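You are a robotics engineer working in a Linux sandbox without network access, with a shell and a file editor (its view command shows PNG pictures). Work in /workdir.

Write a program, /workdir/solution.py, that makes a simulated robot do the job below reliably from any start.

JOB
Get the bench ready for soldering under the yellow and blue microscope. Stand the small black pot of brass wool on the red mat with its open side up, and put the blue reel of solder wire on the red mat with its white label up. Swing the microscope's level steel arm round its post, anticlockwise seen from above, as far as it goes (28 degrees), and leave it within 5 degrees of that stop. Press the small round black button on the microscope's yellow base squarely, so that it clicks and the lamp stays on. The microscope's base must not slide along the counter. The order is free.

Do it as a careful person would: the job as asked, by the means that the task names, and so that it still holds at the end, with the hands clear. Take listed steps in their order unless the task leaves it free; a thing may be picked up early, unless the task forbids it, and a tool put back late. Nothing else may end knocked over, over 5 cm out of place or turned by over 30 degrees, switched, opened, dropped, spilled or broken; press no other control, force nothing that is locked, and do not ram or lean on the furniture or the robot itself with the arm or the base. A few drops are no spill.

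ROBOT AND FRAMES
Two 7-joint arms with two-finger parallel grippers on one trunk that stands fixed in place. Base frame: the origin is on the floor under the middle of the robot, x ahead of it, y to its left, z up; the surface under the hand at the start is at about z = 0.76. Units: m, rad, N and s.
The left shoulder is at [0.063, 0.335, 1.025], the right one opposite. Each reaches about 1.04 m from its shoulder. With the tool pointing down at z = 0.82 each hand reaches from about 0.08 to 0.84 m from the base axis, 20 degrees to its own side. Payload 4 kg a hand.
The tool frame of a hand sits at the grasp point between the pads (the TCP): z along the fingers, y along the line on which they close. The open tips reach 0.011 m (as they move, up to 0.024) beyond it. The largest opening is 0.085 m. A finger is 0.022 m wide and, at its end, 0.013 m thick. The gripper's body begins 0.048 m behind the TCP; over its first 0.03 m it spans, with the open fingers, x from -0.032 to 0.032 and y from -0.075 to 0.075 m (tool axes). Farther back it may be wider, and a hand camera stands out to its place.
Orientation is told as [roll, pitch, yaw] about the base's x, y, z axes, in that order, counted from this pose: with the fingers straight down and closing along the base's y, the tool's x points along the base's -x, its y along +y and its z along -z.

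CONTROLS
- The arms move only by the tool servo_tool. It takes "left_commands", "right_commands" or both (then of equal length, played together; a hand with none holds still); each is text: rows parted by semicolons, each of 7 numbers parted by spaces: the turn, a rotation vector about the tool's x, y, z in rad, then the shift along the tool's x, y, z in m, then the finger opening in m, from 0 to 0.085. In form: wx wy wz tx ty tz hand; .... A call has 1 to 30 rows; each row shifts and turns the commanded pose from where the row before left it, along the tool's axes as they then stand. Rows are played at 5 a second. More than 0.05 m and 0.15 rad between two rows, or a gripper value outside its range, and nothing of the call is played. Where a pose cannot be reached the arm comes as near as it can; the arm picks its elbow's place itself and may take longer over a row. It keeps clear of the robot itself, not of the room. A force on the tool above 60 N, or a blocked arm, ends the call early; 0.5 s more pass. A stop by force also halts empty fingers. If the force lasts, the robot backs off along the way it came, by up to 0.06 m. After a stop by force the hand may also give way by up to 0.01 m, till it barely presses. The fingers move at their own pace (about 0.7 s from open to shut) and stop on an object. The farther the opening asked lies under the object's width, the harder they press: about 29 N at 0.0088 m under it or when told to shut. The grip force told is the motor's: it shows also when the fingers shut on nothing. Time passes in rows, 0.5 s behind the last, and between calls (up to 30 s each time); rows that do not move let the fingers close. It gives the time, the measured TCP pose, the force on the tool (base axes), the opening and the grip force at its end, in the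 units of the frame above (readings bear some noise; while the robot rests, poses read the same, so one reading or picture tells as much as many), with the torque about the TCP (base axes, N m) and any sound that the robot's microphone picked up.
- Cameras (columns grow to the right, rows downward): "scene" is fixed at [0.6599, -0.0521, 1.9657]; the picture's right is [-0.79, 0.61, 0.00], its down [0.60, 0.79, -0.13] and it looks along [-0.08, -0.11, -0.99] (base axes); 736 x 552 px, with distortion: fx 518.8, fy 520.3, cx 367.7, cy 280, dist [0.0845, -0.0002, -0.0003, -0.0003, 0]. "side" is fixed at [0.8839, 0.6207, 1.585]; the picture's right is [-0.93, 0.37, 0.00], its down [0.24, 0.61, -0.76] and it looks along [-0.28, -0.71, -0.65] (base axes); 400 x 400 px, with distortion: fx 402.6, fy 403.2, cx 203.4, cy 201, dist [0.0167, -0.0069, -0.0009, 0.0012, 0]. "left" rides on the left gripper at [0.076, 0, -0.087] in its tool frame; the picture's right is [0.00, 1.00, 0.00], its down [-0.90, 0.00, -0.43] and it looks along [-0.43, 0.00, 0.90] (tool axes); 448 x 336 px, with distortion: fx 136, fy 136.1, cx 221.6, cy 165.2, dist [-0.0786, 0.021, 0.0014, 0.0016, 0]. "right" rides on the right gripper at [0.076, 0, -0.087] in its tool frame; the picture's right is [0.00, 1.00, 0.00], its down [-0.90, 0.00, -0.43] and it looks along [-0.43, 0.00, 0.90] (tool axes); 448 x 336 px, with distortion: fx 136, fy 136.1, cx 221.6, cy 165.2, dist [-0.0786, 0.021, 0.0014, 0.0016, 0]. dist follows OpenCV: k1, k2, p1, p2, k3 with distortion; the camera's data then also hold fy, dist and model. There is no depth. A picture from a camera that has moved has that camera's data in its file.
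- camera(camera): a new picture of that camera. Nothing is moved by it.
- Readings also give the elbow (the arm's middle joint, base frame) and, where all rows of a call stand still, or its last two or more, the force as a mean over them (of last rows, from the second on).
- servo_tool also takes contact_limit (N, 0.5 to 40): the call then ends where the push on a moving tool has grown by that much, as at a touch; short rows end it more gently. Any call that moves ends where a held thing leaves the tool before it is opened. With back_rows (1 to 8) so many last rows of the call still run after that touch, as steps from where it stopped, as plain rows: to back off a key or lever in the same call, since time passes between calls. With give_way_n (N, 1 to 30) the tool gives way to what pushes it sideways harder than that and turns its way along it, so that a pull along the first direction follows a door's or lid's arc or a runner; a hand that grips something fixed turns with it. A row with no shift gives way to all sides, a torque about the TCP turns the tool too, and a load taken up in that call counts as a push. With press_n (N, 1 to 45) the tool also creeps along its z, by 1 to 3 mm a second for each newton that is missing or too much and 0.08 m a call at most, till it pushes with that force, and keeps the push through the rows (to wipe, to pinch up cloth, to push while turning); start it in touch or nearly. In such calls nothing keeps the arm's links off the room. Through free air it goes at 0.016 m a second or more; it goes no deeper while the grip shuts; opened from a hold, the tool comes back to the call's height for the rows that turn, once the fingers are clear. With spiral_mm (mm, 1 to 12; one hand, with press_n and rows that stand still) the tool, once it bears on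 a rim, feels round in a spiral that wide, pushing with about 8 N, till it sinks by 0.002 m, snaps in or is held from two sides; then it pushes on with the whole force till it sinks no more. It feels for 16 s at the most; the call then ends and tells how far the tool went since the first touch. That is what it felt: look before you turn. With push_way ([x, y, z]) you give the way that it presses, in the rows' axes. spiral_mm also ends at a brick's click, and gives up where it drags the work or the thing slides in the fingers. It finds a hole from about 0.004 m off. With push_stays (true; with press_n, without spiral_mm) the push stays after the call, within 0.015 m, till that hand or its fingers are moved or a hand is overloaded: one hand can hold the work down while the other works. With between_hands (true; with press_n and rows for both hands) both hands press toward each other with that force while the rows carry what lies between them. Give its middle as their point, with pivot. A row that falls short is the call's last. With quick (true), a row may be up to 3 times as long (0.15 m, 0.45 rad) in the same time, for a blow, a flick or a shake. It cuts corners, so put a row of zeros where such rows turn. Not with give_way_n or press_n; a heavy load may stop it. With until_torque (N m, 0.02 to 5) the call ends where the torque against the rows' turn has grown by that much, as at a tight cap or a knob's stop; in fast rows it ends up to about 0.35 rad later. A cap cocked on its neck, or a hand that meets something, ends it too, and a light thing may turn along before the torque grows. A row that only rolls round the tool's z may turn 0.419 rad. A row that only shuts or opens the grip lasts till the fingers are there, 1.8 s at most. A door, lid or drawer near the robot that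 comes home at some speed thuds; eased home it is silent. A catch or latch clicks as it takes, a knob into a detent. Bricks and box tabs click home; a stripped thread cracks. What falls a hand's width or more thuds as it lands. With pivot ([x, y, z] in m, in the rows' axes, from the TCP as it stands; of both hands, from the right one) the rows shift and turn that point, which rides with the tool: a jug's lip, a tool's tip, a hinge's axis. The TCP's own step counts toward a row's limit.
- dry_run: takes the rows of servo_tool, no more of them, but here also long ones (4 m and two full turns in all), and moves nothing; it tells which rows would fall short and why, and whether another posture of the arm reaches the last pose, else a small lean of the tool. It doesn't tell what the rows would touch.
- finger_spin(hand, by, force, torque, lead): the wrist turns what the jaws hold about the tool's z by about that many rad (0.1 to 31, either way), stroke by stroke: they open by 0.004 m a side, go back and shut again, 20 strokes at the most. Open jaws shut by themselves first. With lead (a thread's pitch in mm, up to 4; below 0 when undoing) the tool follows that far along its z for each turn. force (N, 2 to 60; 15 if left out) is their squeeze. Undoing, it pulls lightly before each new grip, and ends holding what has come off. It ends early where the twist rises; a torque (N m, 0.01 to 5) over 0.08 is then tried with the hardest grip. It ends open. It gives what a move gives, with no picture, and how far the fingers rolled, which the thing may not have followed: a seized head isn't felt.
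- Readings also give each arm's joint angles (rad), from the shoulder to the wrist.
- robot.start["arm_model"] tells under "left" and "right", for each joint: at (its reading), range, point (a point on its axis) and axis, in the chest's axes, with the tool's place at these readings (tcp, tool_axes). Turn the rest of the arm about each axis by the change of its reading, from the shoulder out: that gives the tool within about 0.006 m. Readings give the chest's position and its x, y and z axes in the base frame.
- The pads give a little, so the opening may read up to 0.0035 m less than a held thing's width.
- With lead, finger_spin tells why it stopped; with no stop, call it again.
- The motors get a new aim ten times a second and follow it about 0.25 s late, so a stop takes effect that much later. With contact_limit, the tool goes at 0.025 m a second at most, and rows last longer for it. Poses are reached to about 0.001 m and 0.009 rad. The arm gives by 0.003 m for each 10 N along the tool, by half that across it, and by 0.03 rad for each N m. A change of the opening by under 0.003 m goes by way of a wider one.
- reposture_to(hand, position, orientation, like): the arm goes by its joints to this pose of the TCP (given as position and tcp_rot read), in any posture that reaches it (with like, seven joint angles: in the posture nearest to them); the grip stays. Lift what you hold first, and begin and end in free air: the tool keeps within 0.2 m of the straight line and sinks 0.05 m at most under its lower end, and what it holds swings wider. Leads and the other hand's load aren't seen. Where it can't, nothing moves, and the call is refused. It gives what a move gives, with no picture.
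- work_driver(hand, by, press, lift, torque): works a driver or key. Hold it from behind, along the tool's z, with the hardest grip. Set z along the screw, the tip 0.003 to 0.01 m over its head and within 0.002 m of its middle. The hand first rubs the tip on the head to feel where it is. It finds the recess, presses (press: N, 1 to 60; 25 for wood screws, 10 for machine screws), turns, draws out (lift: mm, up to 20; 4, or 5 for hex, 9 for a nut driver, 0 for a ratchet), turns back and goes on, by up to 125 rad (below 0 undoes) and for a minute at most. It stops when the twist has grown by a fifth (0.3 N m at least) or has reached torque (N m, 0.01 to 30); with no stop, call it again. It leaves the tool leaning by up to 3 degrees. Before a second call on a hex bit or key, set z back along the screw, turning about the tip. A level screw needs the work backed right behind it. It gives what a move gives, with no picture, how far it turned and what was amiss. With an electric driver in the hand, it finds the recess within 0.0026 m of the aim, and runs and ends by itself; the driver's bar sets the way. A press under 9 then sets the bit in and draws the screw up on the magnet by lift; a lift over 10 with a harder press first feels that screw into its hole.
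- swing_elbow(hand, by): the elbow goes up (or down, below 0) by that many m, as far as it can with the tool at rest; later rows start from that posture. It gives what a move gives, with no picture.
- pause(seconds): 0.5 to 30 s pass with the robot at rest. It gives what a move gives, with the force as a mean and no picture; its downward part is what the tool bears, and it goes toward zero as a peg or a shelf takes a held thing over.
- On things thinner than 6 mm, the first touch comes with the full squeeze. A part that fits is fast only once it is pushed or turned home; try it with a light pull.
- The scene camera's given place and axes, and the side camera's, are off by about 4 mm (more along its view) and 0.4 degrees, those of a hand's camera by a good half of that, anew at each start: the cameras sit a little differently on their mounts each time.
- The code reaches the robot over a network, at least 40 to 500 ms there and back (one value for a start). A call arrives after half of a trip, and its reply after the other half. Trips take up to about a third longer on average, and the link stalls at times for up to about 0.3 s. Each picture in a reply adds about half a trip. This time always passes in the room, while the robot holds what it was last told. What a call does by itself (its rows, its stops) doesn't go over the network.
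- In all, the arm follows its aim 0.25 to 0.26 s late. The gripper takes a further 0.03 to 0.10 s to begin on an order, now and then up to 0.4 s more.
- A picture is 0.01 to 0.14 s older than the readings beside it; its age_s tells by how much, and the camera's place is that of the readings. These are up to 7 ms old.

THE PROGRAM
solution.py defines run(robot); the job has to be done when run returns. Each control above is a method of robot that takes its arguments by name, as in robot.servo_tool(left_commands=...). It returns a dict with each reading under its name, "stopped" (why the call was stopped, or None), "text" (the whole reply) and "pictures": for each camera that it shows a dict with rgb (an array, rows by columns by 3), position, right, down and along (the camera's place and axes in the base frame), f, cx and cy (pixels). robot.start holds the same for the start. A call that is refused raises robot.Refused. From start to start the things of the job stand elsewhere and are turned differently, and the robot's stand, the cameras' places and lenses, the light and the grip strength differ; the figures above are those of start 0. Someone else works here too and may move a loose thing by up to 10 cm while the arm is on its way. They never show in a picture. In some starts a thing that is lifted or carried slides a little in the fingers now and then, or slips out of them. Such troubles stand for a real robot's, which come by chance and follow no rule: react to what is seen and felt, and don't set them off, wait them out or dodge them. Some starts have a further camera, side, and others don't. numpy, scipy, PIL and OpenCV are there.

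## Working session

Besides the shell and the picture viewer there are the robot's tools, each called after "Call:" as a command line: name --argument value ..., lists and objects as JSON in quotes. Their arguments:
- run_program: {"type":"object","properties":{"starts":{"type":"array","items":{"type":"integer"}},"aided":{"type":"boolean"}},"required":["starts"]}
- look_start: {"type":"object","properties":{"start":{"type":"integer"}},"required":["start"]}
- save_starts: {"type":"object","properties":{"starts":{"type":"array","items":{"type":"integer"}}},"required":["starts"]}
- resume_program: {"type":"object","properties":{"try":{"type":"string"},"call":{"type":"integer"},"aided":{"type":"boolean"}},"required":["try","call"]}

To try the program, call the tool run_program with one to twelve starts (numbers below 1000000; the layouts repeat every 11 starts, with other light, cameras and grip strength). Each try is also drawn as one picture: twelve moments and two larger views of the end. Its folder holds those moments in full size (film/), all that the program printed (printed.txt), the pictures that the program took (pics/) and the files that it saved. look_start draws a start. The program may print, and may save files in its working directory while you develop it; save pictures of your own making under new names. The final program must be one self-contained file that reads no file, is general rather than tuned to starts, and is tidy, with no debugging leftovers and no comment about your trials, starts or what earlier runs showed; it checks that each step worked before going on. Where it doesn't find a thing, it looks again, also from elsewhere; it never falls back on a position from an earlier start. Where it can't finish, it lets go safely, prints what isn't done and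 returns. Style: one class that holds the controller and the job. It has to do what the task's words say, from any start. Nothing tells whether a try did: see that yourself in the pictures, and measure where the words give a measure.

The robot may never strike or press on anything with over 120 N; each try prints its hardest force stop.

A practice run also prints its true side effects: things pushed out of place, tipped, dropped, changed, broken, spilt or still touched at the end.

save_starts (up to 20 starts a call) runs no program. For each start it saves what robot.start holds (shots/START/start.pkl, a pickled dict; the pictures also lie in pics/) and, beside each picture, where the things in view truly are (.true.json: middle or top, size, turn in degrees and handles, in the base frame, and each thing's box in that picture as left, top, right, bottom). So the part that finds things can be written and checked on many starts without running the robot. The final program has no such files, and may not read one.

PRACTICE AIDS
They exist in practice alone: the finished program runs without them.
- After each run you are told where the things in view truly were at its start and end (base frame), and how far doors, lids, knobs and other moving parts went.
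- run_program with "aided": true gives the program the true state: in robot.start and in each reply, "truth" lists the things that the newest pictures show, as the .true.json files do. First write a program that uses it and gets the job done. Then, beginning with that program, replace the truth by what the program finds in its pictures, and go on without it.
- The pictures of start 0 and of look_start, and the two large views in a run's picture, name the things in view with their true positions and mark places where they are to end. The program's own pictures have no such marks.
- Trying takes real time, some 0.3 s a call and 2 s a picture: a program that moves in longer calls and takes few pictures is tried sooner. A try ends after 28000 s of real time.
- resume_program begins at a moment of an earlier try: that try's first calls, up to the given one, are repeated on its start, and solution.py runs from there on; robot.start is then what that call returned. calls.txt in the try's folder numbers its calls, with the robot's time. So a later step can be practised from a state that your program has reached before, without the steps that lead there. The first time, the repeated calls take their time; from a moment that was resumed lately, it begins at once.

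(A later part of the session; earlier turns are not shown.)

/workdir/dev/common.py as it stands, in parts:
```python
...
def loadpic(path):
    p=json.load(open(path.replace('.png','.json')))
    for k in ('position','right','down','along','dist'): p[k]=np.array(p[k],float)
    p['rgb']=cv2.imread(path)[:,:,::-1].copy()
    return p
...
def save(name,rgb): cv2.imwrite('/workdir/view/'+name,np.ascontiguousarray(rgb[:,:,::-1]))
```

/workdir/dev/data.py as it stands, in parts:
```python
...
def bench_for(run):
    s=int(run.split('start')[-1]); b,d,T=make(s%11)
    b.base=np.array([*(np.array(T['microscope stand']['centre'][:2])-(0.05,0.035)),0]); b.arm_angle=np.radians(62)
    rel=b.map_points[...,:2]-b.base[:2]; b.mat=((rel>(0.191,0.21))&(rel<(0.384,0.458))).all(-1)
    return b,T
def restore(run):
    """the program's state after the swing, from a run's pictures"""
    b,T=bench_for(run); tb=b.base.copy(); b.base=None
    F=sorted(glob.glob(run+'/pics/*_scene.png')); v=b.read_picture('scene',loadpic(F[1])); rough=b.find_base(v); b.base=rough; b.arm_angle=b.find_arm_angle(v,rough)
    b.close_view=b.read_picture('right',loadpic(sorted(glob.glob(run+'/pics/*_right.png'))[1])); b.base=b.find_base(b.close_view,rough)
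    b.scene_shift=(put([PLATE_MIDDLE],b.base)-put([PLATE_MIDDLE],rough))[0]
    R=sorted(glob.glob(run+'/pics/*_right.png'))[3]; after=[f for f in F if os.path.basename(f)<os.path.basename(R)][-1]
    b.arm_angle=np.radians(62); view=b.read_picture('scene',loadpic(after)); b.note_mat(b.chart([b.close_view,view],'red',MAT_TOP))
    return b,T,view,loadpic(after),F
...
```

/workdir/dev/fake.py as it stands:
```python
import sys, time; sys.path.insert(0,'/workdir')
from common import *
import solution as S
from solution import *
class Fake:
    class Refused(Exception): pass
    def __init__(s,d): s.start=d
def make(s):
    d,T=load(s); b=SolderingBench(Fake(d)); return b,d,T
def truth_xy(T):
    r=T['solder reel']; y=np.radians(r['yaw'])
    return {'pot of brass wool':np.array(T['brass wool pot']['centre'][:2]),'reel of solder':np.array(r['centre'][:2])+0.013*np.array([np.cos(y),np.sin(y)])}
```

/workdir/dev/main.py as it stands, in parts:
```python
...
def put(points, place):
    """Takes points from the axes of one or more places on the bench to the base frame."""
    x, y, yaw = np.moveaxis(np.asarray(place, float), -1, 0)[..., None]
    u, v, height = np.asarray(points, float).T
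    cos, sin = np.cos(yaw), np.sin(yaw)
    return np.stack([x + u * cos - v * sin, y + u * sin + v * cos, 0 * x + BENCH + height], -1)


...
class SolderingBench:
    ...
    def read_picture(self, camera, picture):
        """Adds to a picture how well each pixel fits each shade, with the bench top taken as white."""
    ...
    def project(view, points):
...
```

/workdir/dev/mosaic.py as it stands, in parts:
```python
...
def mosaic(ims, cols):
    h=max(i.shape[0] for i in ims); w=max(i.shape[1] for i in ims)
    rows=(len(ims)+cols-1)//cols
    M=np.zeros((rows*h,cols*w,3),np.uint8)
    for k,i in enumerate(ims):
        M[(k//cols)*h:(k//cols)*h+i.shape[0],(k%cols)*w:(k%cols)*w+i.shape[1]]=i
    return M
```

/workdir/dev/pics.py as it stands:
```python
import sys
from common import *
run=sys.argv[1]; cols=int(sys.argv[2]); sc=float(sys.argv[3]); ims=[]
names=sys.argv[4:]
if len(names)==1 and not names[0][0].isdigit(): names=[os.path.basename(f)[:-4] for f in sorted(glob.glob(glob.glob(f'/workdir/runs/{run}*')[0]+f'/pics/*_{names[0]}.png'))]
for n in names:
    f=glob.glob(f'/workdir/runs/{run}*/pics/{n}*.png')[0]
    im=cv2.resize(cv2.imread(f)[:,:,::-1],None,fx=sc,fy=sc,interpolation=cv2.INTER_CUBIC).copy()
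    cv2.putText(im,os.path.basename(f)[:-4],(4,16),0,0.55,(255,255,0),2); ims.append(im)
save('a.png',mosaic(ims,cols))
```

Call:
run_program --starts '[38,39,40,41,42,43,44,45,46,47,48]'

```text
start 38: the program ran to its end; ended at 447 s after 214 calls; force stops 0; side effects: none; picture: runs/020_start38/film.png
truly, at the start (base frame, m): brass wool pot middle [0.323, -0.471, 0.774], turned -2.0 degrees; red silicone mat middle [0.887, 0.014, 0.764], turned 90.0 degrees; solder reel middle [0.405, -0.145, 0.771], turned -167.0 degrees; microscope arm middle [0.724, -0.223, 1.021], turned to 0.0 degrees (shut 0.0, open 28.0); microscope lamp key middle [0.59, -0.225, 0.783], slid to -0.0 (shut 0.0, open 0.002); microscope stand middle [0.65, -0.285, 0.93], turned 90.0 degrees; stock bottle cap middle [0.52, -0.535, 0.894], turned 90.0 degrees; alcohol stock bottle middle [0.52, -0.535, 0.829], turned 90.0 degrees; brass wool middle [0.323, -0.471, 0.779], slid to -0.0 (shut 0.0, open 0.011); glass wash dish middle [0.519, -0.44, 0.775], turned 90.0 degrees; white parts tray middle [0.535, 0.04, 0.766], turned 90.0 degrees; green scrap tray middle [0.535, 0.15, 0.766], turned 90.0 degrees
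truly, at the end (base frame, m): brass wool pot middle [0.825, -0.068, 0.779], turned 124.0 degrees; red silicone mat middle [0.887, 0.014, 0.764], turned 90.0 degrees; solder reel middle [0.903, -0.078, 0.776], turned 163.0 degrees; microscope arm middle [0.674, -0.182, 1.021], turned to 23.7 degrees (shut 0.0, open 28.0); microscope lamp key middle [0.59, -0.225, 0.783], slid to -0.0 (shut 0.0, open 0.002); microscope stand middle [0.65, -0.285, 0.93], turned 90.0 degrees; stock bottle cap middle [0.52, -0.535, 0.894], turned 90.0 degrees; alcohol stock bottle middle [0.52, -0.535, 0.829], turned 90.0 degrees; screen warmer plug middle [0.53, 0.595, 0.801], turned 90.0 degrees
truly, parts that move: microscope arm turns from 0 (shut) to 28 (open) degrees: 0 at the start, 0 to 28 on the way, 23.7 at the end; microscope lamp key slides from 0 (shut) to 2 (open) mm: -0 at the start, -0 to 1.2 on the way, -0 at the end; brass wool slides from 0 (shut) to 11 (open) mm: -0 at the start, -0 to -0 on the way, -0 at the end; meter dial turns from 0 (shut) to 90 (open) degrees: 0 at the start, 0 to 0 on the way, 0 at the end; focus knob turns from 0 (shut) to 300 (open) degrees: -0 at the start, -0 to -0 on the way, -0 at the end; microscope head slides from 0 (shut) to 40 (open) mm: -0 at the start, -0 to -0 on the way, -0 at the end; holder's sprung jaw slides from 0 (shut) to 36 (open) mm: 2.7 at the start, 2.7 to 2.7 on the way, 2.7 at the end; iron heat dial turns from 0 (shut) to 200 (open) degrees: 0 at the start, 0 to 0 on the way, 0 at the end
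Done: switching the lamp on.
Done: swinging the microscope's arm.
Done: putting the reel of solder on the mat.
Done: putting the pot of brass wool on the mat.
Done: taking the hands clear.

start 39: the program ran to its end; ended at 491 s after 222 calls; force stops 0; side effects: none; picture: runs/020_start39/film.png
truly, at the start (base frame, m): brass wool pot middle [0.278, -0.168, 0.774], turned 124.0 degrees; red silicone mat middle [0.887, 0.014, 0.764], turned 90.0 degrees; solder reel middle [0.337, -0.33, 0.771], turned -49.0 degrees; microscope arm middle [0.723, -0.223, 1.021], turned to 0.0 degrees (shut 0.0, open 28.0); microscope lamp key middle [0.59, -0.225, 0.783], slid to -0.0 (shut 0.0, open 0.002); microscope stand middle [0.65, -0.285, 0.93], turned 90.0 degrees; stock bottle cap middle [0.52, -0.535, 0.894], turned 90.0 degrees; white parts tray middle [0.535, 0.04, 0.766], turned 90.0 degrees; holder's sprung jaw middle [0.635, 0.038, 0.776], slid to 0.0027 (shut 0.0, open 0.036); green scrap tray middle [0.535, 0.15, 0.766], turned 90.0 degrees; blue precision screwdriver middle [0.565, -0.075, 0.763], turned 178.0 degrees; navy donor board middle [0.635, 0.011, 0.769], turned 90.0 degrees; brass wool middle [0.278, -0.168, 0.779], slid to -0.0 (shut 0.0, open 0.011); board holder middle [0.635, 0.03, 0.769], turned 90.0 degrees; gold precision screwdriver middle [0.565, -0.097, 0.763], turned -180.0 degrees; green precision screwdriver middle [0.565, -0.119, 0.763], turned -178.0 degrees
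truly, at the end (base frame, m): brass wool pot middle [0.823, -0.073, 0.779], turned 22.0 degrees; red silicone mat middle [0.887, 0.014, 0.764], turned 90.0 degrees; solder reel middle [0.896, -0.08, 0.776], turned 159.0 degrees; microscope arm middle [0.674, -0.182, 1.021], turned to 23.7 degrees (shut 0.0, open 28.0); microscope lamp key middle [0.59, -0.225, 0.783], slid to -0.0 (shut 0.0, open 0.002); microscope stand middle [0.65, -0.285, 0.93], turned 90.0 degrees; stock bottle cap middle [0.52, -0.535, 0.894], turned 90.0 degrees; alcohol stock bottle middle [0.52, -0.535, 0.829], turned 90.0 degrees; screen warmer plug middle [0.53, 0.595, 0.801], turned 90.0 degrees
truly, parts that move: microscope arm turns from 0 (shut) to 28 (open) degrees: 0 at the start, 0 to 28 on the way, 23.7 at the end; microscope lamp key slides from 0 (shut) to 2 (open) mm: -0 at the start, -0 to 1.2 on the way, -0 at the end; holder's sprung jaw slides from 0 (shut) to 36 (open) mm: 2.7 at the start, 2.7 to 2.7 on the way, 2.7 at the end; brass wool slides from 0 (shut) to 11 (open) mm: -0 at the start, -0 to -0 on the way, -0 at the end; meter dial turns from 0 (shut) to 90 (open) degrees: 0 at the start, 0 to 0 on the way, 0 at the end; focus knob turns from 0 (shut) to 300 (open) degrees: -0 at the start, -0 to -0 on the way, -0 at the end; microscope head slides from 0 (shut) to 40 (open) mm: -0 at the start, -0 to -0 on the way, -0 at the end; steel tweezers arm turns from 0 (shut) to 6 (open) degrees: 0 at the start, 0 to 0 on the way, 0 at the end
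Done: switching the lamp on.
Done: swinging the microscope's arm.
Done: putting the reel of solder on the mat.
Done: putting the pot of brass wool on the mat.
Done: taking the hands clear.

start 40: the program ran to its end; ended at 544 s after 223 calls; force stops 0; side effects: none; picture: runs/020_start40/film.png
truly, at the start (base frame, m): brass wool pot middle [0.258, -0.169, 0.774], turned 109.0 degrees; red silicone mat middle [0.887, 0.164, 0.764], turned 90.0 degrees; solder reel middle [0.365, -0.144, 0.771], turned -60.0 degrees; microscope arm middle [0.724, -0.073, 1.021], turned to 0.0 degrees (shut 0.0, open 28.0); microscope lamp key middle [0.59, -0.075, 0.783], slid to -0.0 (shut 0.0, open 0.002); microscope stand middle [0.65, -0.135, 0.93], turned 90.0 degrees; stock bottle cap middle [0.52, -0.385, 0.894], turned 90.0 degrees; alcohol stock bottle middle [0.52, -0.385, 0.829], turned 90.0 degrees; brass wool middle [0.258, -0.169, 0.779], slid to -0.0 (shut 0.0, open 0.011); glass wash dish middle [0.519, -0.29, 0.775], turned 90.0 degrees
truly, at the end (base frame, m): brass wool pot middle [0.828, 0.081, 0.779], turned 14.0 degrees; red silicone mat middle [0.887, 0.164, 0.764], turned 90.0 degrees; solder reel middle [0.899, 0.071, 0.776], turned 166.0 degrees; microscope arm middle [0.674, -0.032, 1.021], turned to 23.7 degrees (shut 0.0, open 28.0); microscope lamp key middle [0.59, -0.075, 0.783], slid to -0.0 (shut 0.0, open 0.002); microscope stand middle [0.65, -0.135, 0.93], turned 90.0 degrees; stock bottle cap middle [0.52, -0.385, 0.894], turned 90.0 degrees
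truly, parts that move: microscope arm turns from 0 (shut) to 28 (open) degrees: 0 at the start, 0 to 28 on the way, 23.7 at the end; microscope lamp key slides from 0 (shut) to 2 (open) mm: -0 at the start, -0 to 1.2 on the way, -0 at the end; brass wool slides from 0 (shut) to 11 (open) mm: -0 at the start, -0 to -0 on the way, -0 at the end; meter dial turns from 0 (shut) to 90 (open) degrees: 0 at the start, 0 to 0 on the way, 0 at the end; focus knob turns from 0 (shut) to 300 (open) degrees: -0 at the start, -0 to -0 on the way, -0 at the end; microscope head slides from 0 (shut) to 40 (open) mm: -0 at the start, -0 to -0 on the way, -0 at the end; holder's sprung jaw slides from 0 (shut) to 36 (open) mm: 2.7 at the start, 2.7 to 2.7 on the way, 2.7 at the end; steel tweezers arm turns from 0 (shut) to 6 (open) degrees: 0 at the start, 0 to 0 on the way, 0 at the end
Done: switching the lamp on.
Done: swinging the microscope's arm.
Done: putting the reel of solder on the mat.
Done: putting the pot of brass wool on the mat.
Done: taking the hands clear.

start 41: the program ran to its end; ended at 745 s after 328 calls; force stops 0; side effects: none; picture: runs/020_start41/film.png
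truly, at the start (base frame, m): brass wool pot middle [0.378, -0.281, 0.774], turned -48.0 degrees; red silicone mat middle [0.887, 0.264, 0.764], turned 90.0 degrees; solder reel middle [0.323, 0.04, 0.771], turned -158.0 degrees; microscope arm middle [0.723, 0.027, 1.021], turned to 0.0 degrees (shut 0.0, open 28.0); microscope lamp key middle [0.59, 0.025, 0.783], slid to -0.0 (shut 0.0, open 0.002); microscope stand middle [0.65, -0.035, 0.93], turned 90.0 degrees; stock bottle cap middle [0.52, -0.285, 0.894], turned 90.0 degrees; brass wool middle [0.378, -0.281, 0.779], slid to -0.0 (shut 0.0, open 0.011); alcohol stock bottle middle [0.52, -0.285, 0.829], turned 90.0 degrees; glass wash dish middle [0.519, -0.19, 0.775], turned 90.0 degrees
truly, at the end (base frame, m): brass wool pot middle [0.825, 0.181, 0.779], turned 33.0 degrees; red silicone mat middle [0.887, 0.264, 0.764], turned 90.0 degrees; solder reel middle [0.899, 0.169, 0.776], turned 173.0 degrees; microscope arm middle [0.674, 0.068, 1.021], turned to 23.7 degrees (shut 0.0, open 28.0); microscope lamp key middle [0.59, 0.025, 0.783], slid to -0.0 (shut 0.0, open 0.002); microscope stand middle [0.65, -0.035, 0.93], turned 90.0 degrees
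truly, parts that move: microscope arm turns from 0 (shut) to 28 (open) degrees: 0 at the start, 0 to 28 on the way, 23.7 at the end; microscope lamp key slides from 0 (shut) to 2 (open) mm: -0 at the start, -0 to 1.2 on the way, -0 at the end; brass wool slides from 0 (shut) to 11 (open) mm: -0 at the start, -0 to -0 on the way, -0 at the end; meter dial turns from 0 (shut) to 90 (open) degrees: 0 at the start, 0 to 0 on the way, 0 at the end; focus knob turns from 0 (shut) to 300 (open) degrees: -0 at the start, -0 to -0 on the way, -0 at the end; holder's sprung jaw slides from 0 (shut) to 36 (open) mm: 2.7 at the start, 2.7 to 2.7 on the way, 2.7 at the end; microscope head slides from 0 (shut) to 40 (open) mm: -0 at the start, -0 to -0 on the way, -0 at the end; steel tweezers arm turns from 0 (shut) to 6 (open) degrees: 0 at the start, 0 to 0 on the way, 0 at the end
Done: switching the lamp on.
Done: swinging the microscope's arm.
Done: putting the reel of solder on the mat.
Done: putting the pot of brass wool on the mat.
Done: taking the hands clear.

start 42: the program ran to its end; ended at 532 s after 256 calls; force stops 0; side effects: none; picture: runs/020_start42/film.png
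truly, at the start (base frame, m): brass wool pot middle [0.413, -0.3, 0.774], turned -43.0 degrees; red silicone mat middle [0.887, 0.164, 0.764], turned 90.0 degrees; solder reel middle [0.363, 0.076, 0.771], turned 75.0 degrees; microscope arm middle [0.723, -0.073, 1.021], turned to 0.0 degrees (shut 0.0, open 28.0); microscope lamp key middle [0.59, -0.075, 0.783], slid to -0.0 (shut 0.0, open 0.002); microscope stand middle [0.65, -0.135, 0.93], turned 90.0 degrees; stock bottle cap middle [0.52, -0.385, 0.894], turned 90.0 degrees; brass wool middle [0.413, -0.3, 0.779], slid to -0.0 (shut 0.0, open 0.011); alcohol stock bottle middle [0.52, -0.385, 0.829], turned 90.0 degrees; glass wash dish middle [0.519, -0.29, 0.775], turned 90.0 degrees
truly, at the end (base frame, m): brass wool pot middle [0.826, 0.079, 0.779], turned 57.0 degrees; red silicone mat middle [0.887, 0.164, 0.764], turned 90.0 degrees; solder reel middle [0.901, 0.069, 0.776], turned 160.0 degrees; microscope arm middle [0.675, -0.032, 1.021], turned to 23.4 degrees (shut 0.0, open 28.0); microscope lamp key middle [0.59, -0.075, 0.783], slid to -0.0 (shut 0.0, open 0.002); microscope stand middle [0.65, -0.135, 0.93], turned 90.0 degrees; stock bottle cap middle [0.52, -0.385, 0.894], turned 90.0 degrees
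truly, parts that move: microscope arm turns from 0 (shut) to 28 (open) degrees: 0 at the start, 0 to 28 on the way, 23.4 at the end; microscope lamp key slides from 0 (shut) to 2 (open) mm: -0 at the start, -0 to 1.3 on the way, -0 at the end; brass wool slides from 0 (shut) to 11 (open) mm: -0 at the start, -0 to -0 on the way, -0 at the end; meter dial turns from 0 (shut) to 90 (open) degrees: 0 at the start, 0 to 0 on the way, 0 at the end; focus knob turns from 0 (shut) to 300 (open) degrees: -0 at the start, -0 to -0 on the way, -0 at the end; microscope head slides from 0 (shut) to 40 (open) mm: -0 at the start, -0 to -0 on the way, -0 at the end; holder's sprung jaw slides from 0 (shut) to 36 (open) mm: 2.7 at the start, 2.7 to 2.7 on the way, 2.7 at the end; steel tweezers arm turns from 0 (shut) to 6 (open) degrees: 0 at the start, 0 to 0 on the way, 0 at the end
Done: switching the lamp on.
Done: swinging the microscope's arm.
Done: putting the reel of solder on the mat.
Done: putting the pot of brass wool on the mat.
Done: taking the hands clear.

start 43: the program ran to its end; ended at 476 s after 219 calls; force stops 0; side effects: none; picture: runs/020_start43/film.png
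truly, at the start (base frame, m): brass wool pot middle [0.385, -0.386, 0.774], turned 35.0 degrees; red silicone mat middle [0.937, 0.064, 0.764], turned 90.0 degrees; solder reel middle [0.294, 0.061, 0.771], turned -102.0 degrees; microscope arm middle [0.773, -0.173, 1.021], turned to 0.0 degrees (shut 0.0, open 28.0); microscope lamp key middle [0.64, -0.175, 0.783], slid to -0.0 (shut 0.0, open 0.002); microscope stand middle [0.7, -0.235, 0.93], turned 90.0 degrees; stock bottle cap middle [0.57, -0.485, 0.894], turned 90.0 degrees; brass wool middle [0.385, -0.386, 0.779], slid to -0.0 (shut 0.0, open 0.011)
truly, at the end (base frame, m): brass wool pot middle [0.878, -0.02, 0.779], turned 130.0 degrees; red silicone mat middle [0.937, 0.064, 0.764], turned 90.0 degrees; solder reel middle [0.955, -0.025, 0.776], turned -171.0 degrees; microscope arm middle [0.724, -0.132, 1.021], turned to 23.7 degrees (shut 0.0, open 28.0); microscope lamp key middle [0.64, -0.175, 0.783], slid to -0.0 (shut 0.0, open 0.002); microscope stand middle [0.7, -0.235, 0.93], turned 90.0 degrees; stock bottle cap middle [0.57, -0.485, 0.894], turned 90.0 degrees
truly, parts that move: microscope arm turns from 0 (shut) to 28 (open) degrees: 0 at the start, 0 to 28 on the way, 23.7 at the end; microscope lamp key slides from 0 (shut) to 2 (open) mm: -0 at the start, -0 to 1.3 on the way, -0 at the end; brass wool slides from 0 (shut) to 11 (open) mm: -0 at the start, -0 to -0 on the way, -0 at the end; meter dial turns from 0 (shut) to 90 (open) degrees: 0 at the start, 0 to 0 on the way, 0 at the end; focus knob turns from 0 (shut) to 300 (open) degrees: -0 at the start, -0 to -0 on the way, -0 at the end; holder's sprung jaw slides from 0 (shut) to 36 (open) mm: 2.7 at the start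, 2.7 to 2.7 on the way, 2.7 at the end; microscope head slides from 0 (shut) to 40 (open) mm: -0 at the start, -0 to -0 on the way, -0 at the end; steel tweezers arm turns from 0 (shut) to 6 (open) degrees: 0 at the start, 0 to 0 on the way, 0 at the end
Done: switching the lamp on.
Done: swinging the microscope's arm.
Done: putting the reel of solder on the mat.
Done: putting the pot of brass wool on the mat.
Done: taking the hands clear.

start 44: the program ran to its end; ended at 647 s after 264 calls; force stops 0; side effects: none; picture: runs/020_start44/film.png
truly, at the start (base frame, m): brass wool pot middle [0.432, -0.174, 0.774], turned 128.0 degrees; red silicone mat middle [0.887, 0.064, 0.764], turned 90.0 degrees; solder reel middle [0.261, -0.11, 0.771], turned 28.0 degrees; microscope arm middle [0.724, -0.173, 1.021], turned to 0.0 degrees (shut 0.0, open 28.0); microscope lamp key middle [0.59, -0.175, 0.783], slid to -0.0 (shut 0.0, open 0.002); microscope stand middle [0.65, -0.235, 0.93], turned 90.0 degrees; stock bottle cap middle [0.52, -0.485, 0.894], turned 90.0 degrees; brass wool middle [0.432, -0.174, 0.779], slid to -0.0 (shut 0.0, open 0.011); white parts tray middle [0.535, 0.09, 0.766], turned 90.0 degrees; glass wash dish middle [0.519, -0.39, 0.775], turned 90.0 degrees
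truly, at the end (base frame, m): brass wool pot middle [0.829, -0.019, 0.779], turned -162.0 degrees; red silicone mat middle [0.887, 0.064, 0.764], turned 90.0 degrees; solder reel middle [0.901, -0.029, 0.776], turned 165.0 degrees; microscope arm middle [0.674, -0.132, 1.021], turned to 23.7 degrees (shut 0.0, open 28.0); microscope lamp key middle [0.59, -0.175, 0.783], slid to -0.0 (shut 0.0, open 0.002); microscope stand middle [0.65, -0.235, 0.93], turned 90.0 degrees; stock bottle cap middle [0.52, -0.485, 0.894], turned 90.0 degrees
truly, parts that move: microscope arm turns from 0 (shut) to 28 (open) degrees: 0 at the start, 0 to 28 on the way, 23.7 at the end; microscope lamp key slides from 0 (shut) to 2 (open) mm: -0 at the start, -0 to 1.2 on the way, -0 at the end; brass wool slides from 0 (shut) to 11 (open) mm: -0 at the start, -0 to -0 on the way, -0 at the end; meter dial turns from 0 (shut) to 90 (open) degrees: 0 at the start, 0 to 0 on the way, 0 at the end; focus knob turns from 0 (shut) to 300 (open) degrees: -0 at the start, -0 to -0 on the way, -0 at the end; microscope head slides from 0 (shut) to 40 (open) mm: -0 at the start, -0 to -0 on the way, -0 at the end; holder's sprung jaw slides from 0 (shut) to 36 (open) mm: 2.7 at the start, 2.7 to 2.7 on the way, 2.7 at the end; steel tweezers arm turns from 0 (shut) to 6 (open) degrees: 0 at the start, 0 to 0 on the way, 0 at the end
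Done: switching the lamp on.
Done: swinging the microscope's arm.
Done: putting the reel of solder on the mat.
Done: putting the pot of brass wool on the mat.
Done: taking the hands clear.

start 45: the program ran to its end; ended at 504 s after 237 calls; force stops 0; side effects: none; picture: runs/020_start45/film.png
truly, at the start (base frame, m): brass wool pot middle [0.473, -0.351, 0.774], turned -78.0 degrees; red silicone mat middle [0.887, 0.014, 0.764], turned 90.0 degrees; solder reel middle [0.319, -0.378, 0.771], turned -39.0 degrees; microscope arm middle [0.724, -0.223, 1.021], turned to 0.0 degrees (shut 0.0, open 28.0); microscope lamp key middle [0.59, -0.225, 0.783], slid to -0.0 (shut 0.0, open 0.002); microscope stand middle [0.65, -0.285, 0.93], turned 90.0 degrees; stock bottle cap middle [0.52, -0.535, 0.894], turned 90.0 degrees; brass wool middle [0.473, -0.351, 0.779], slid to -0.0 (shut 0.0, open 0.011); white parts tray middle [0.535, 0.04, 0.766], turned 90.0 degrees; green scrap tray middle [0.535, 0.15, 0.766], turned 90.0 degrees; holder's sprung jaw middle [0.635, 0.039, 0.776], slid to 0.0027 (shut 0.0, open 0.036); navy donor board middle [0.635, 0.011, 0.769], turned 90.0 degrees; blue precision screwdriver middle [0.565, -0.075, 0.763], turned 178.0 degrees; board holder middle [0.635, 0.03, 0.769], turned 90.0 degrees; gold precision screwdriver middle [0.565, -0.097, 0.763], turned -180.0 degrees
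truly, at the end (base frame, m): brass wool pot middle [0.826, -0.068, 0.779], turned -5.0 degrees; red silicone mat middle [0.887, 0.014, 0.764], turned 90.0 degrees; solder reel middle [0.901, -0.083, 0.776], turned 147.0 degrees; microscope arm middle [0.674, -0.182, 1.021], turned to 23.7 degrees (shut 0.0, open 28.0); microscope lamp key middle [0.59, -0.225, 0.783], slid to -0.0 (shut 0.0, open 0.002); microscope stand middle [0.65, -0.285, 0.93], turned 90.0 degrees; stock bottle cap middle [0.52, -0.535, 0.894], turned 90.0 degrees; alcohol stock bottle middle [0.52, -0.535, 0.829], turned 90.0 degrees; screen warmer plug middle [0.53, 0.595, 0.801], turned 90.0 degrees
truly, parts that move: microscope arm turns from 0 (shut) to 28 (open) degrees: 0 at the start, 0 to 28 on the way, 23.7 at the end; microscope lamp key slides from 0 (shut) to 2 (open) mm: -0 at the start, -0 to 1.2 on the way, -0 at the end; brass wool slides from 0 (shut) to 11 (open) mm: -0 at the start, -0 to -0 on the way, -0 at the end; holder's sprung jaw slides from 0 (shut) to 36 (open) mm: 2.7 at the start, 2.7 to 2.7 on the way, 2.7 at the end; meter dial turns from 0 (shut) to 90 (open) degrees: 0 at the start, 0 to 0 on the way, 0 at the end; focus knob turns from 0 (shut) to 300 (open) degrees: -0 at the start, -0 to -0 on the way, -0 at the end; microscope head slides from 0 (shut) to 40 (open) mm: -0 at the start, -0 to -0 on the way, -0 at the end; steel tweezers arm turns from 0 (shut) to 6 (open) degrees: 0 at the start, 0 to 0 on the way, 0 at the end
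Done: switching the lamp on.
Done: swinging the microscope's arm.
Done: putting the reel of solder on the mat.
Done: putting the pot of brass wool on the mat.
Done: taking the hands clear.

start 46: the program ran to its end; ended at 519 s after 227 calls; force stops 0; side effects: none; picture: runs/020_start46/film.png
truly, at the start (base frame, m): brass wool pot middle [0.408, -0.343, 0.774], turned -179.0 degrees; red silicone mat middle [0.887, 0.064, 0.764], turned 90.0 degrees; solder reel middle [0.383, 0.091, 0.771], turned -172.0 degrees; microscope arm middle [0.723, -0.173, 1.021], turned to 0.0 degrees (shut 0.0, open 28.0); microscope lamp key middle [0.59, -0.175, 0.783], slid to -0.0 (shut 0.0, open 0.002); microscope stand middle [0.65, -0.235, 0.93], turned 90.0 degrees; stock bottle cap middle [0.52, -0.485, 0.894], turned 90.0 degrees; brass wool middle [0.408, -0.343, 0.779], slid to -0.0 (shut 0.0, open 0.011); alcohol stock bottle middle [0.52, -0.485, 0.829], turned 90.0 degrees; white parts tray middle [0.535, 0.09, 0.766], turned 90.0 degrees; glass wash dish middle [0.519, -0.39, 0.775], turned 90.0 degrees
truly, at the end (base frame, m): brass wool pot middle [0.824, -0.016, 0.779], turned -84.0 degrees; red silicone mat middle [0.887, 0.064, 0.764], turned 90.0 degrees; solder reel middle [0.908, -0.022, 0.776], turned 168.0 degrees; microscope arm middle [0.674, -0.132, 1.021], turned to 23.7 degrees (shut 0.0, open 28.0); microscope lamp key middle [0.59, -0.175, 0.783], slid to -0.0 (shut 0.0, open 0.002); microscope stand middle [0.65, -0.235, 0.93], turned 90.0 degrees; stock bottle cap middle [0.52, -0.485, 0.894], turned 90.0 degrees
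truly, parts that move: microscope arm turns from 0 (shut) to 28 (open) degrees: 0 at the start, 0 to 28 on the way, 23.7 at the end; microscope lamp key slides from 0 (shut) to 2 (open) mm: -0 at the start, -0 to 1.3 on the way, -0 at the end; brass wool slides from 0 (shut) to 11 (open) mm: -0 at the start, -0 to -0 on the way, -0 at the end; meter dial turns from 0 (shut) to 90 (open) degrees: 0 at the start, 0 to 0 on the way, 0 at the end; focus knob turns from 0 (shut) to 300 (open) degrees: -0 at the start, -0 to -0 on the way, -0 at the end; holder's sprung jaw slides from 0 (shut) to 36 (open) mm: 2.7 at the start, 2.7 to 2.7 on the way, 2.7 at the end; microscope head slides from 0 (shut) to 40 (open) mm: -0 at the start, -0 to -0 on the way, -0 at the end; steel tweezers arm turns from 0 (shut) to 6 (open) degrees: 0 at the start, 0 to 0 on the way, 0 at the end
Done: switching the lamp on.
Done: swinging the microscope's arm.
Done: putting the reel of solder on the mat.
Done: putting the pot of brass wool on the mat.
Done: taking the hands clear.

start 47: the program ran to its end; ended at 463 s after 222 calls; force stops 0; side effects: none; picture: runs/020_start47/film.png
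truly, at the start (base frame, m): brass wool pot middle [0.351, -0.118, 0.774], turned -11.0 degrees; red silicone mat middle [0.937, 0.114, 0.764], turned 90.0 degrees; solder reel middle [0.468, -0.192, 0.771], turned 98.0 degrees; microscope arm middle [0.774, -0.123, 1.021], turned to 0.0 degrees (shut 0.0, open 28.0); microscope lamp key middle [0.64, -0.125, 0.783], slid to -0.0 (shut 0.0, open 0.002); microscope stand middle [0.7, -0.185, 0.93], turned 90.0 degrees; brass wool middle [0.351, -0.118, 0.779], slid to -0.0 (shut 0.0, open 0.011)
truly, at the end (base frame, m): brass wool pot middle [0.878, 0.03, 0.779], turned -86.0 degrees; red silicone mat middle [0.937, 0.114, 0.764], turned 90.0 degrees; solder reel middle [0.952, 0.022, 0.776], turned 167.0 degrees; microscope arm middle [0.724, -0.082, 1.021], turned to 23.7 degrees (shut 0.0, open 28.0); microscope lamp key middle [0.64, -0.125, 0.783], slid to -0.0 (shut 0.0, open 0.002); microscope stand middle [0.7, -0.185, 0.93], turned 90.0 degrees; stock bottle cap middle [0.57, -0.435, 0.894], turned 90.0 degrees
truly, parts that move: microscope arm turns from 0 (shut) to 28 (open) degrees: 0 at the start, 0 to 28 on the way, 23.7 at the end; microscope lamp key slides from 0 (shut) to 2 (open) mm: -0 at the start, -0 to 1.3 on the way, -0 at the end; brass wool slides from 0 (shut) to 11 (open) mm: -0 at the start, -0 to -0 on the way, -0 at the end; meter dial turns from 0 (shut) to 90 (open) degrees: 0 at the start, 0 to 0 on the way, 0 at the end; focus knob turns from 0 (shut) to 300 (open) degrees: -0 at the start, -0 to -0 on the way, -0 at the end; holder's sprung jaw slides from 0 (shut) to 36 (open) mm: 2.7 at the start, 2.7 to 2.7 on the way, 2.7 at the end; microscope head slides from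 0 (shut) to 40 (open) mm: -0 at the start, -0 to -0 on the way, -0 at the end; steel tweezers arm turns from 0 (shut) to 6 (open) degrees: 0 at the start, 0 to 0 on the way, 0 at the end
Done: switching the lamp on.
Done: swinging the microscope's arm.
Done: putting the reel of solder on the mat.
Done: putting the pot of brass wool on the mat.
Done: taking the hands clear.

start 48: the program ran to its end; ended at 474 s after 220 calls; force stops 0; side effects: none; picture: runs/020_start48/film.png
truly, at the start (base frame, m): brass wool pot middle [0.419, -0.213, 0.774], turned 132.0 degrees; red silicone mat middle [0.887, 0.164, 0.764], turned 90.0 degrees; solder reel middle [0.425, 0.029, 0.771], turned 30.0 degrees; microscope arm middle [0.724, -0.073, 1.021], turned to 0.0 degrees (shut 0.0, open 28.0); microscope lamp key middle [0.59, -0.075, 0.783], slid to -0.0 (shut 0.0, open 0.002); microscope stand middle [0.65, -0.135, 0.93], turned 90.0 degrees; stock bottle cap middle [0.52, -0.385, 0.894], turned 90.0 degrees; brass wool middle [0.419, -0.213, 0.779], slid to -0.0 (shut 0.0, open 0.011); alcohol stock bottle middle [0.52, -0.385, 0.829], turned 90.0 degrees; glass wash dish middle [0.519, -0.29, 0.775], turned 90.0 degrees
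truly, at the end (base frame, m): brass wool pot middle [0.824, 0.083, 0.779], turned -157.0 degrees; red silicone mat middle [0.887, 0.164, 0.764], turned 90.0 degrees; solder reel middle [0.902, 0.074, 0.776], turned 168.0 degrees; microscope arm middle [0.674, -0.032, 1.021], turned to 23.7 degrees (shut 0.0, open 28.0); microscope lamp key middle [0.59, -0.075, 0.783], slid to -0.0 (shut 0.0, open 0.002); microscope stand middle [0.65, -0.135, 0.93], turned 90.0 degrees; stock bottle cap middle [0.52, -0.385, 0.894], turned 90.0 degrees
truly, parts that move: microscope arm turns from 0 (shut) to 28 (open) degrees: 0 at the start, 0 to 28 on the way, 23.7 at the end; microscope lamp key slides from 0 (shut) to 2 (open) mm: -0 at the start, -0 to 1.2 on the way, -0 at the end; brass wool slides from 0 (shut) to 11 (open) mm: -0 at the start, -0 to -0 on the way, -0 at the end; meter dial turns from 0 (shut) to 90 (open) degrees: 0 at the start, 0 to 0 on the way, 0 at the end; focus knob turns from 0 (shut) to 300 (open) degrees: -0 at the start, -0 to -0 on the way, -0 at the end; microscope head slides from 0 (shut) to 40 (open) mm: -0 at the start, -0 to -0 on the way, -0 at the end; holder's sprung jaw slides from 0 (shut) to 36 (open) mm: 2.7 at the start, 2.7 to 2.7 on the way, 2.7 at the end; steel tweezers arm turns from 0 (shut) to 6 (open) degrees: 0 at the start, 0 to 0 on the way, 0 at the end
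Done: switching the lamp on.
Done: swinging the microscope's arm.
Done: putting the reel of solder on the mat.
Done: putting the pot of brass wool on the mat.
Done: taking the hands clear.
```

```bash
cd /workdir/dev; cat > t_end.py <<'EOF'
from data import *
ims=[]
for run in sorted(glob.glob(f'/workdir/runs/{sys.argv[1]}_*')):
    b,T=bench_for(run); F=sorted(glob.glob(run+'/pics/*_scene.png'))
    p=loadpic(F[-1]); v=b.read_picture('scene',p)
    r,c=b.project(v,put([(0.24,0.27,0)],b.base)); r0,c0=int(r[0])-65,int(c[0])-75
    z=cv2.resize(np.pad(p['rgb'],((0,100),(0,100),(0,0)))[r0:r0+130,c0:c0+150],None,fx=2.5,fy=2.5,interpolation=cv2.INTER_CUBIC).copy()
    cv2.putText(z,run.split('_')[-1],(4,18),0,0.6,(255,0,255),2); ims.append(z)
save('a.png',mosaic(ims,4))
EOF
python t_end.py 020; for s in 38 39 40 41 42 43 44 45 46 47 48; do echo $s $(ls ../runs/020_start$s/pics/*_right.png ../runs/020_start$s/pics/*_left.png| wc -l) $(ls ../runs/020_start$s/pics/*_scene.png | wc -l) $(cut -d' ' -f5- ../runs/020_start$s/calls.txt | sort | uniq -c | tr '\n' ' '); done
```

```text
38 13 23 214
39 15 23 222
40 13 23 223
41 23 26 328
42 16 24 256
43 13 23 219
44 18 25 264
45 15 24 237
46 13 23 227
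47 13 23 222
48 13 23 220
```

View /workdir/view/a.png

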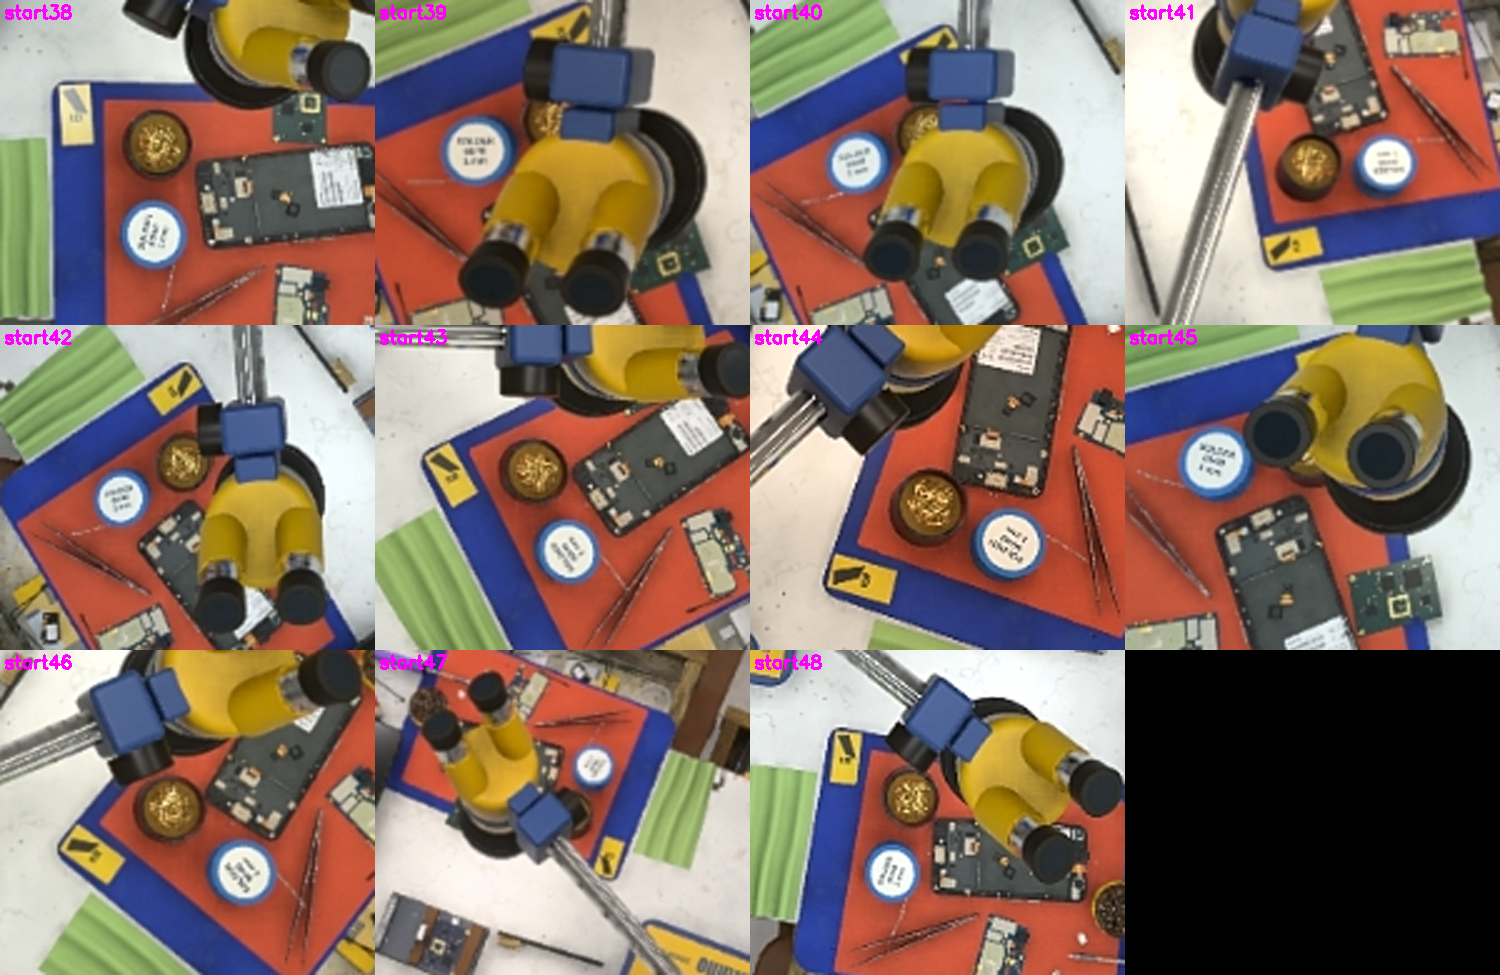

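```bash
cd /workdir/dev; python pics.py 020_start42 4 0.85 right; cp ../view/a.png ../view/b.png; python pics.py 020_start41 5 0.7 right
```

```text
(no output)
```

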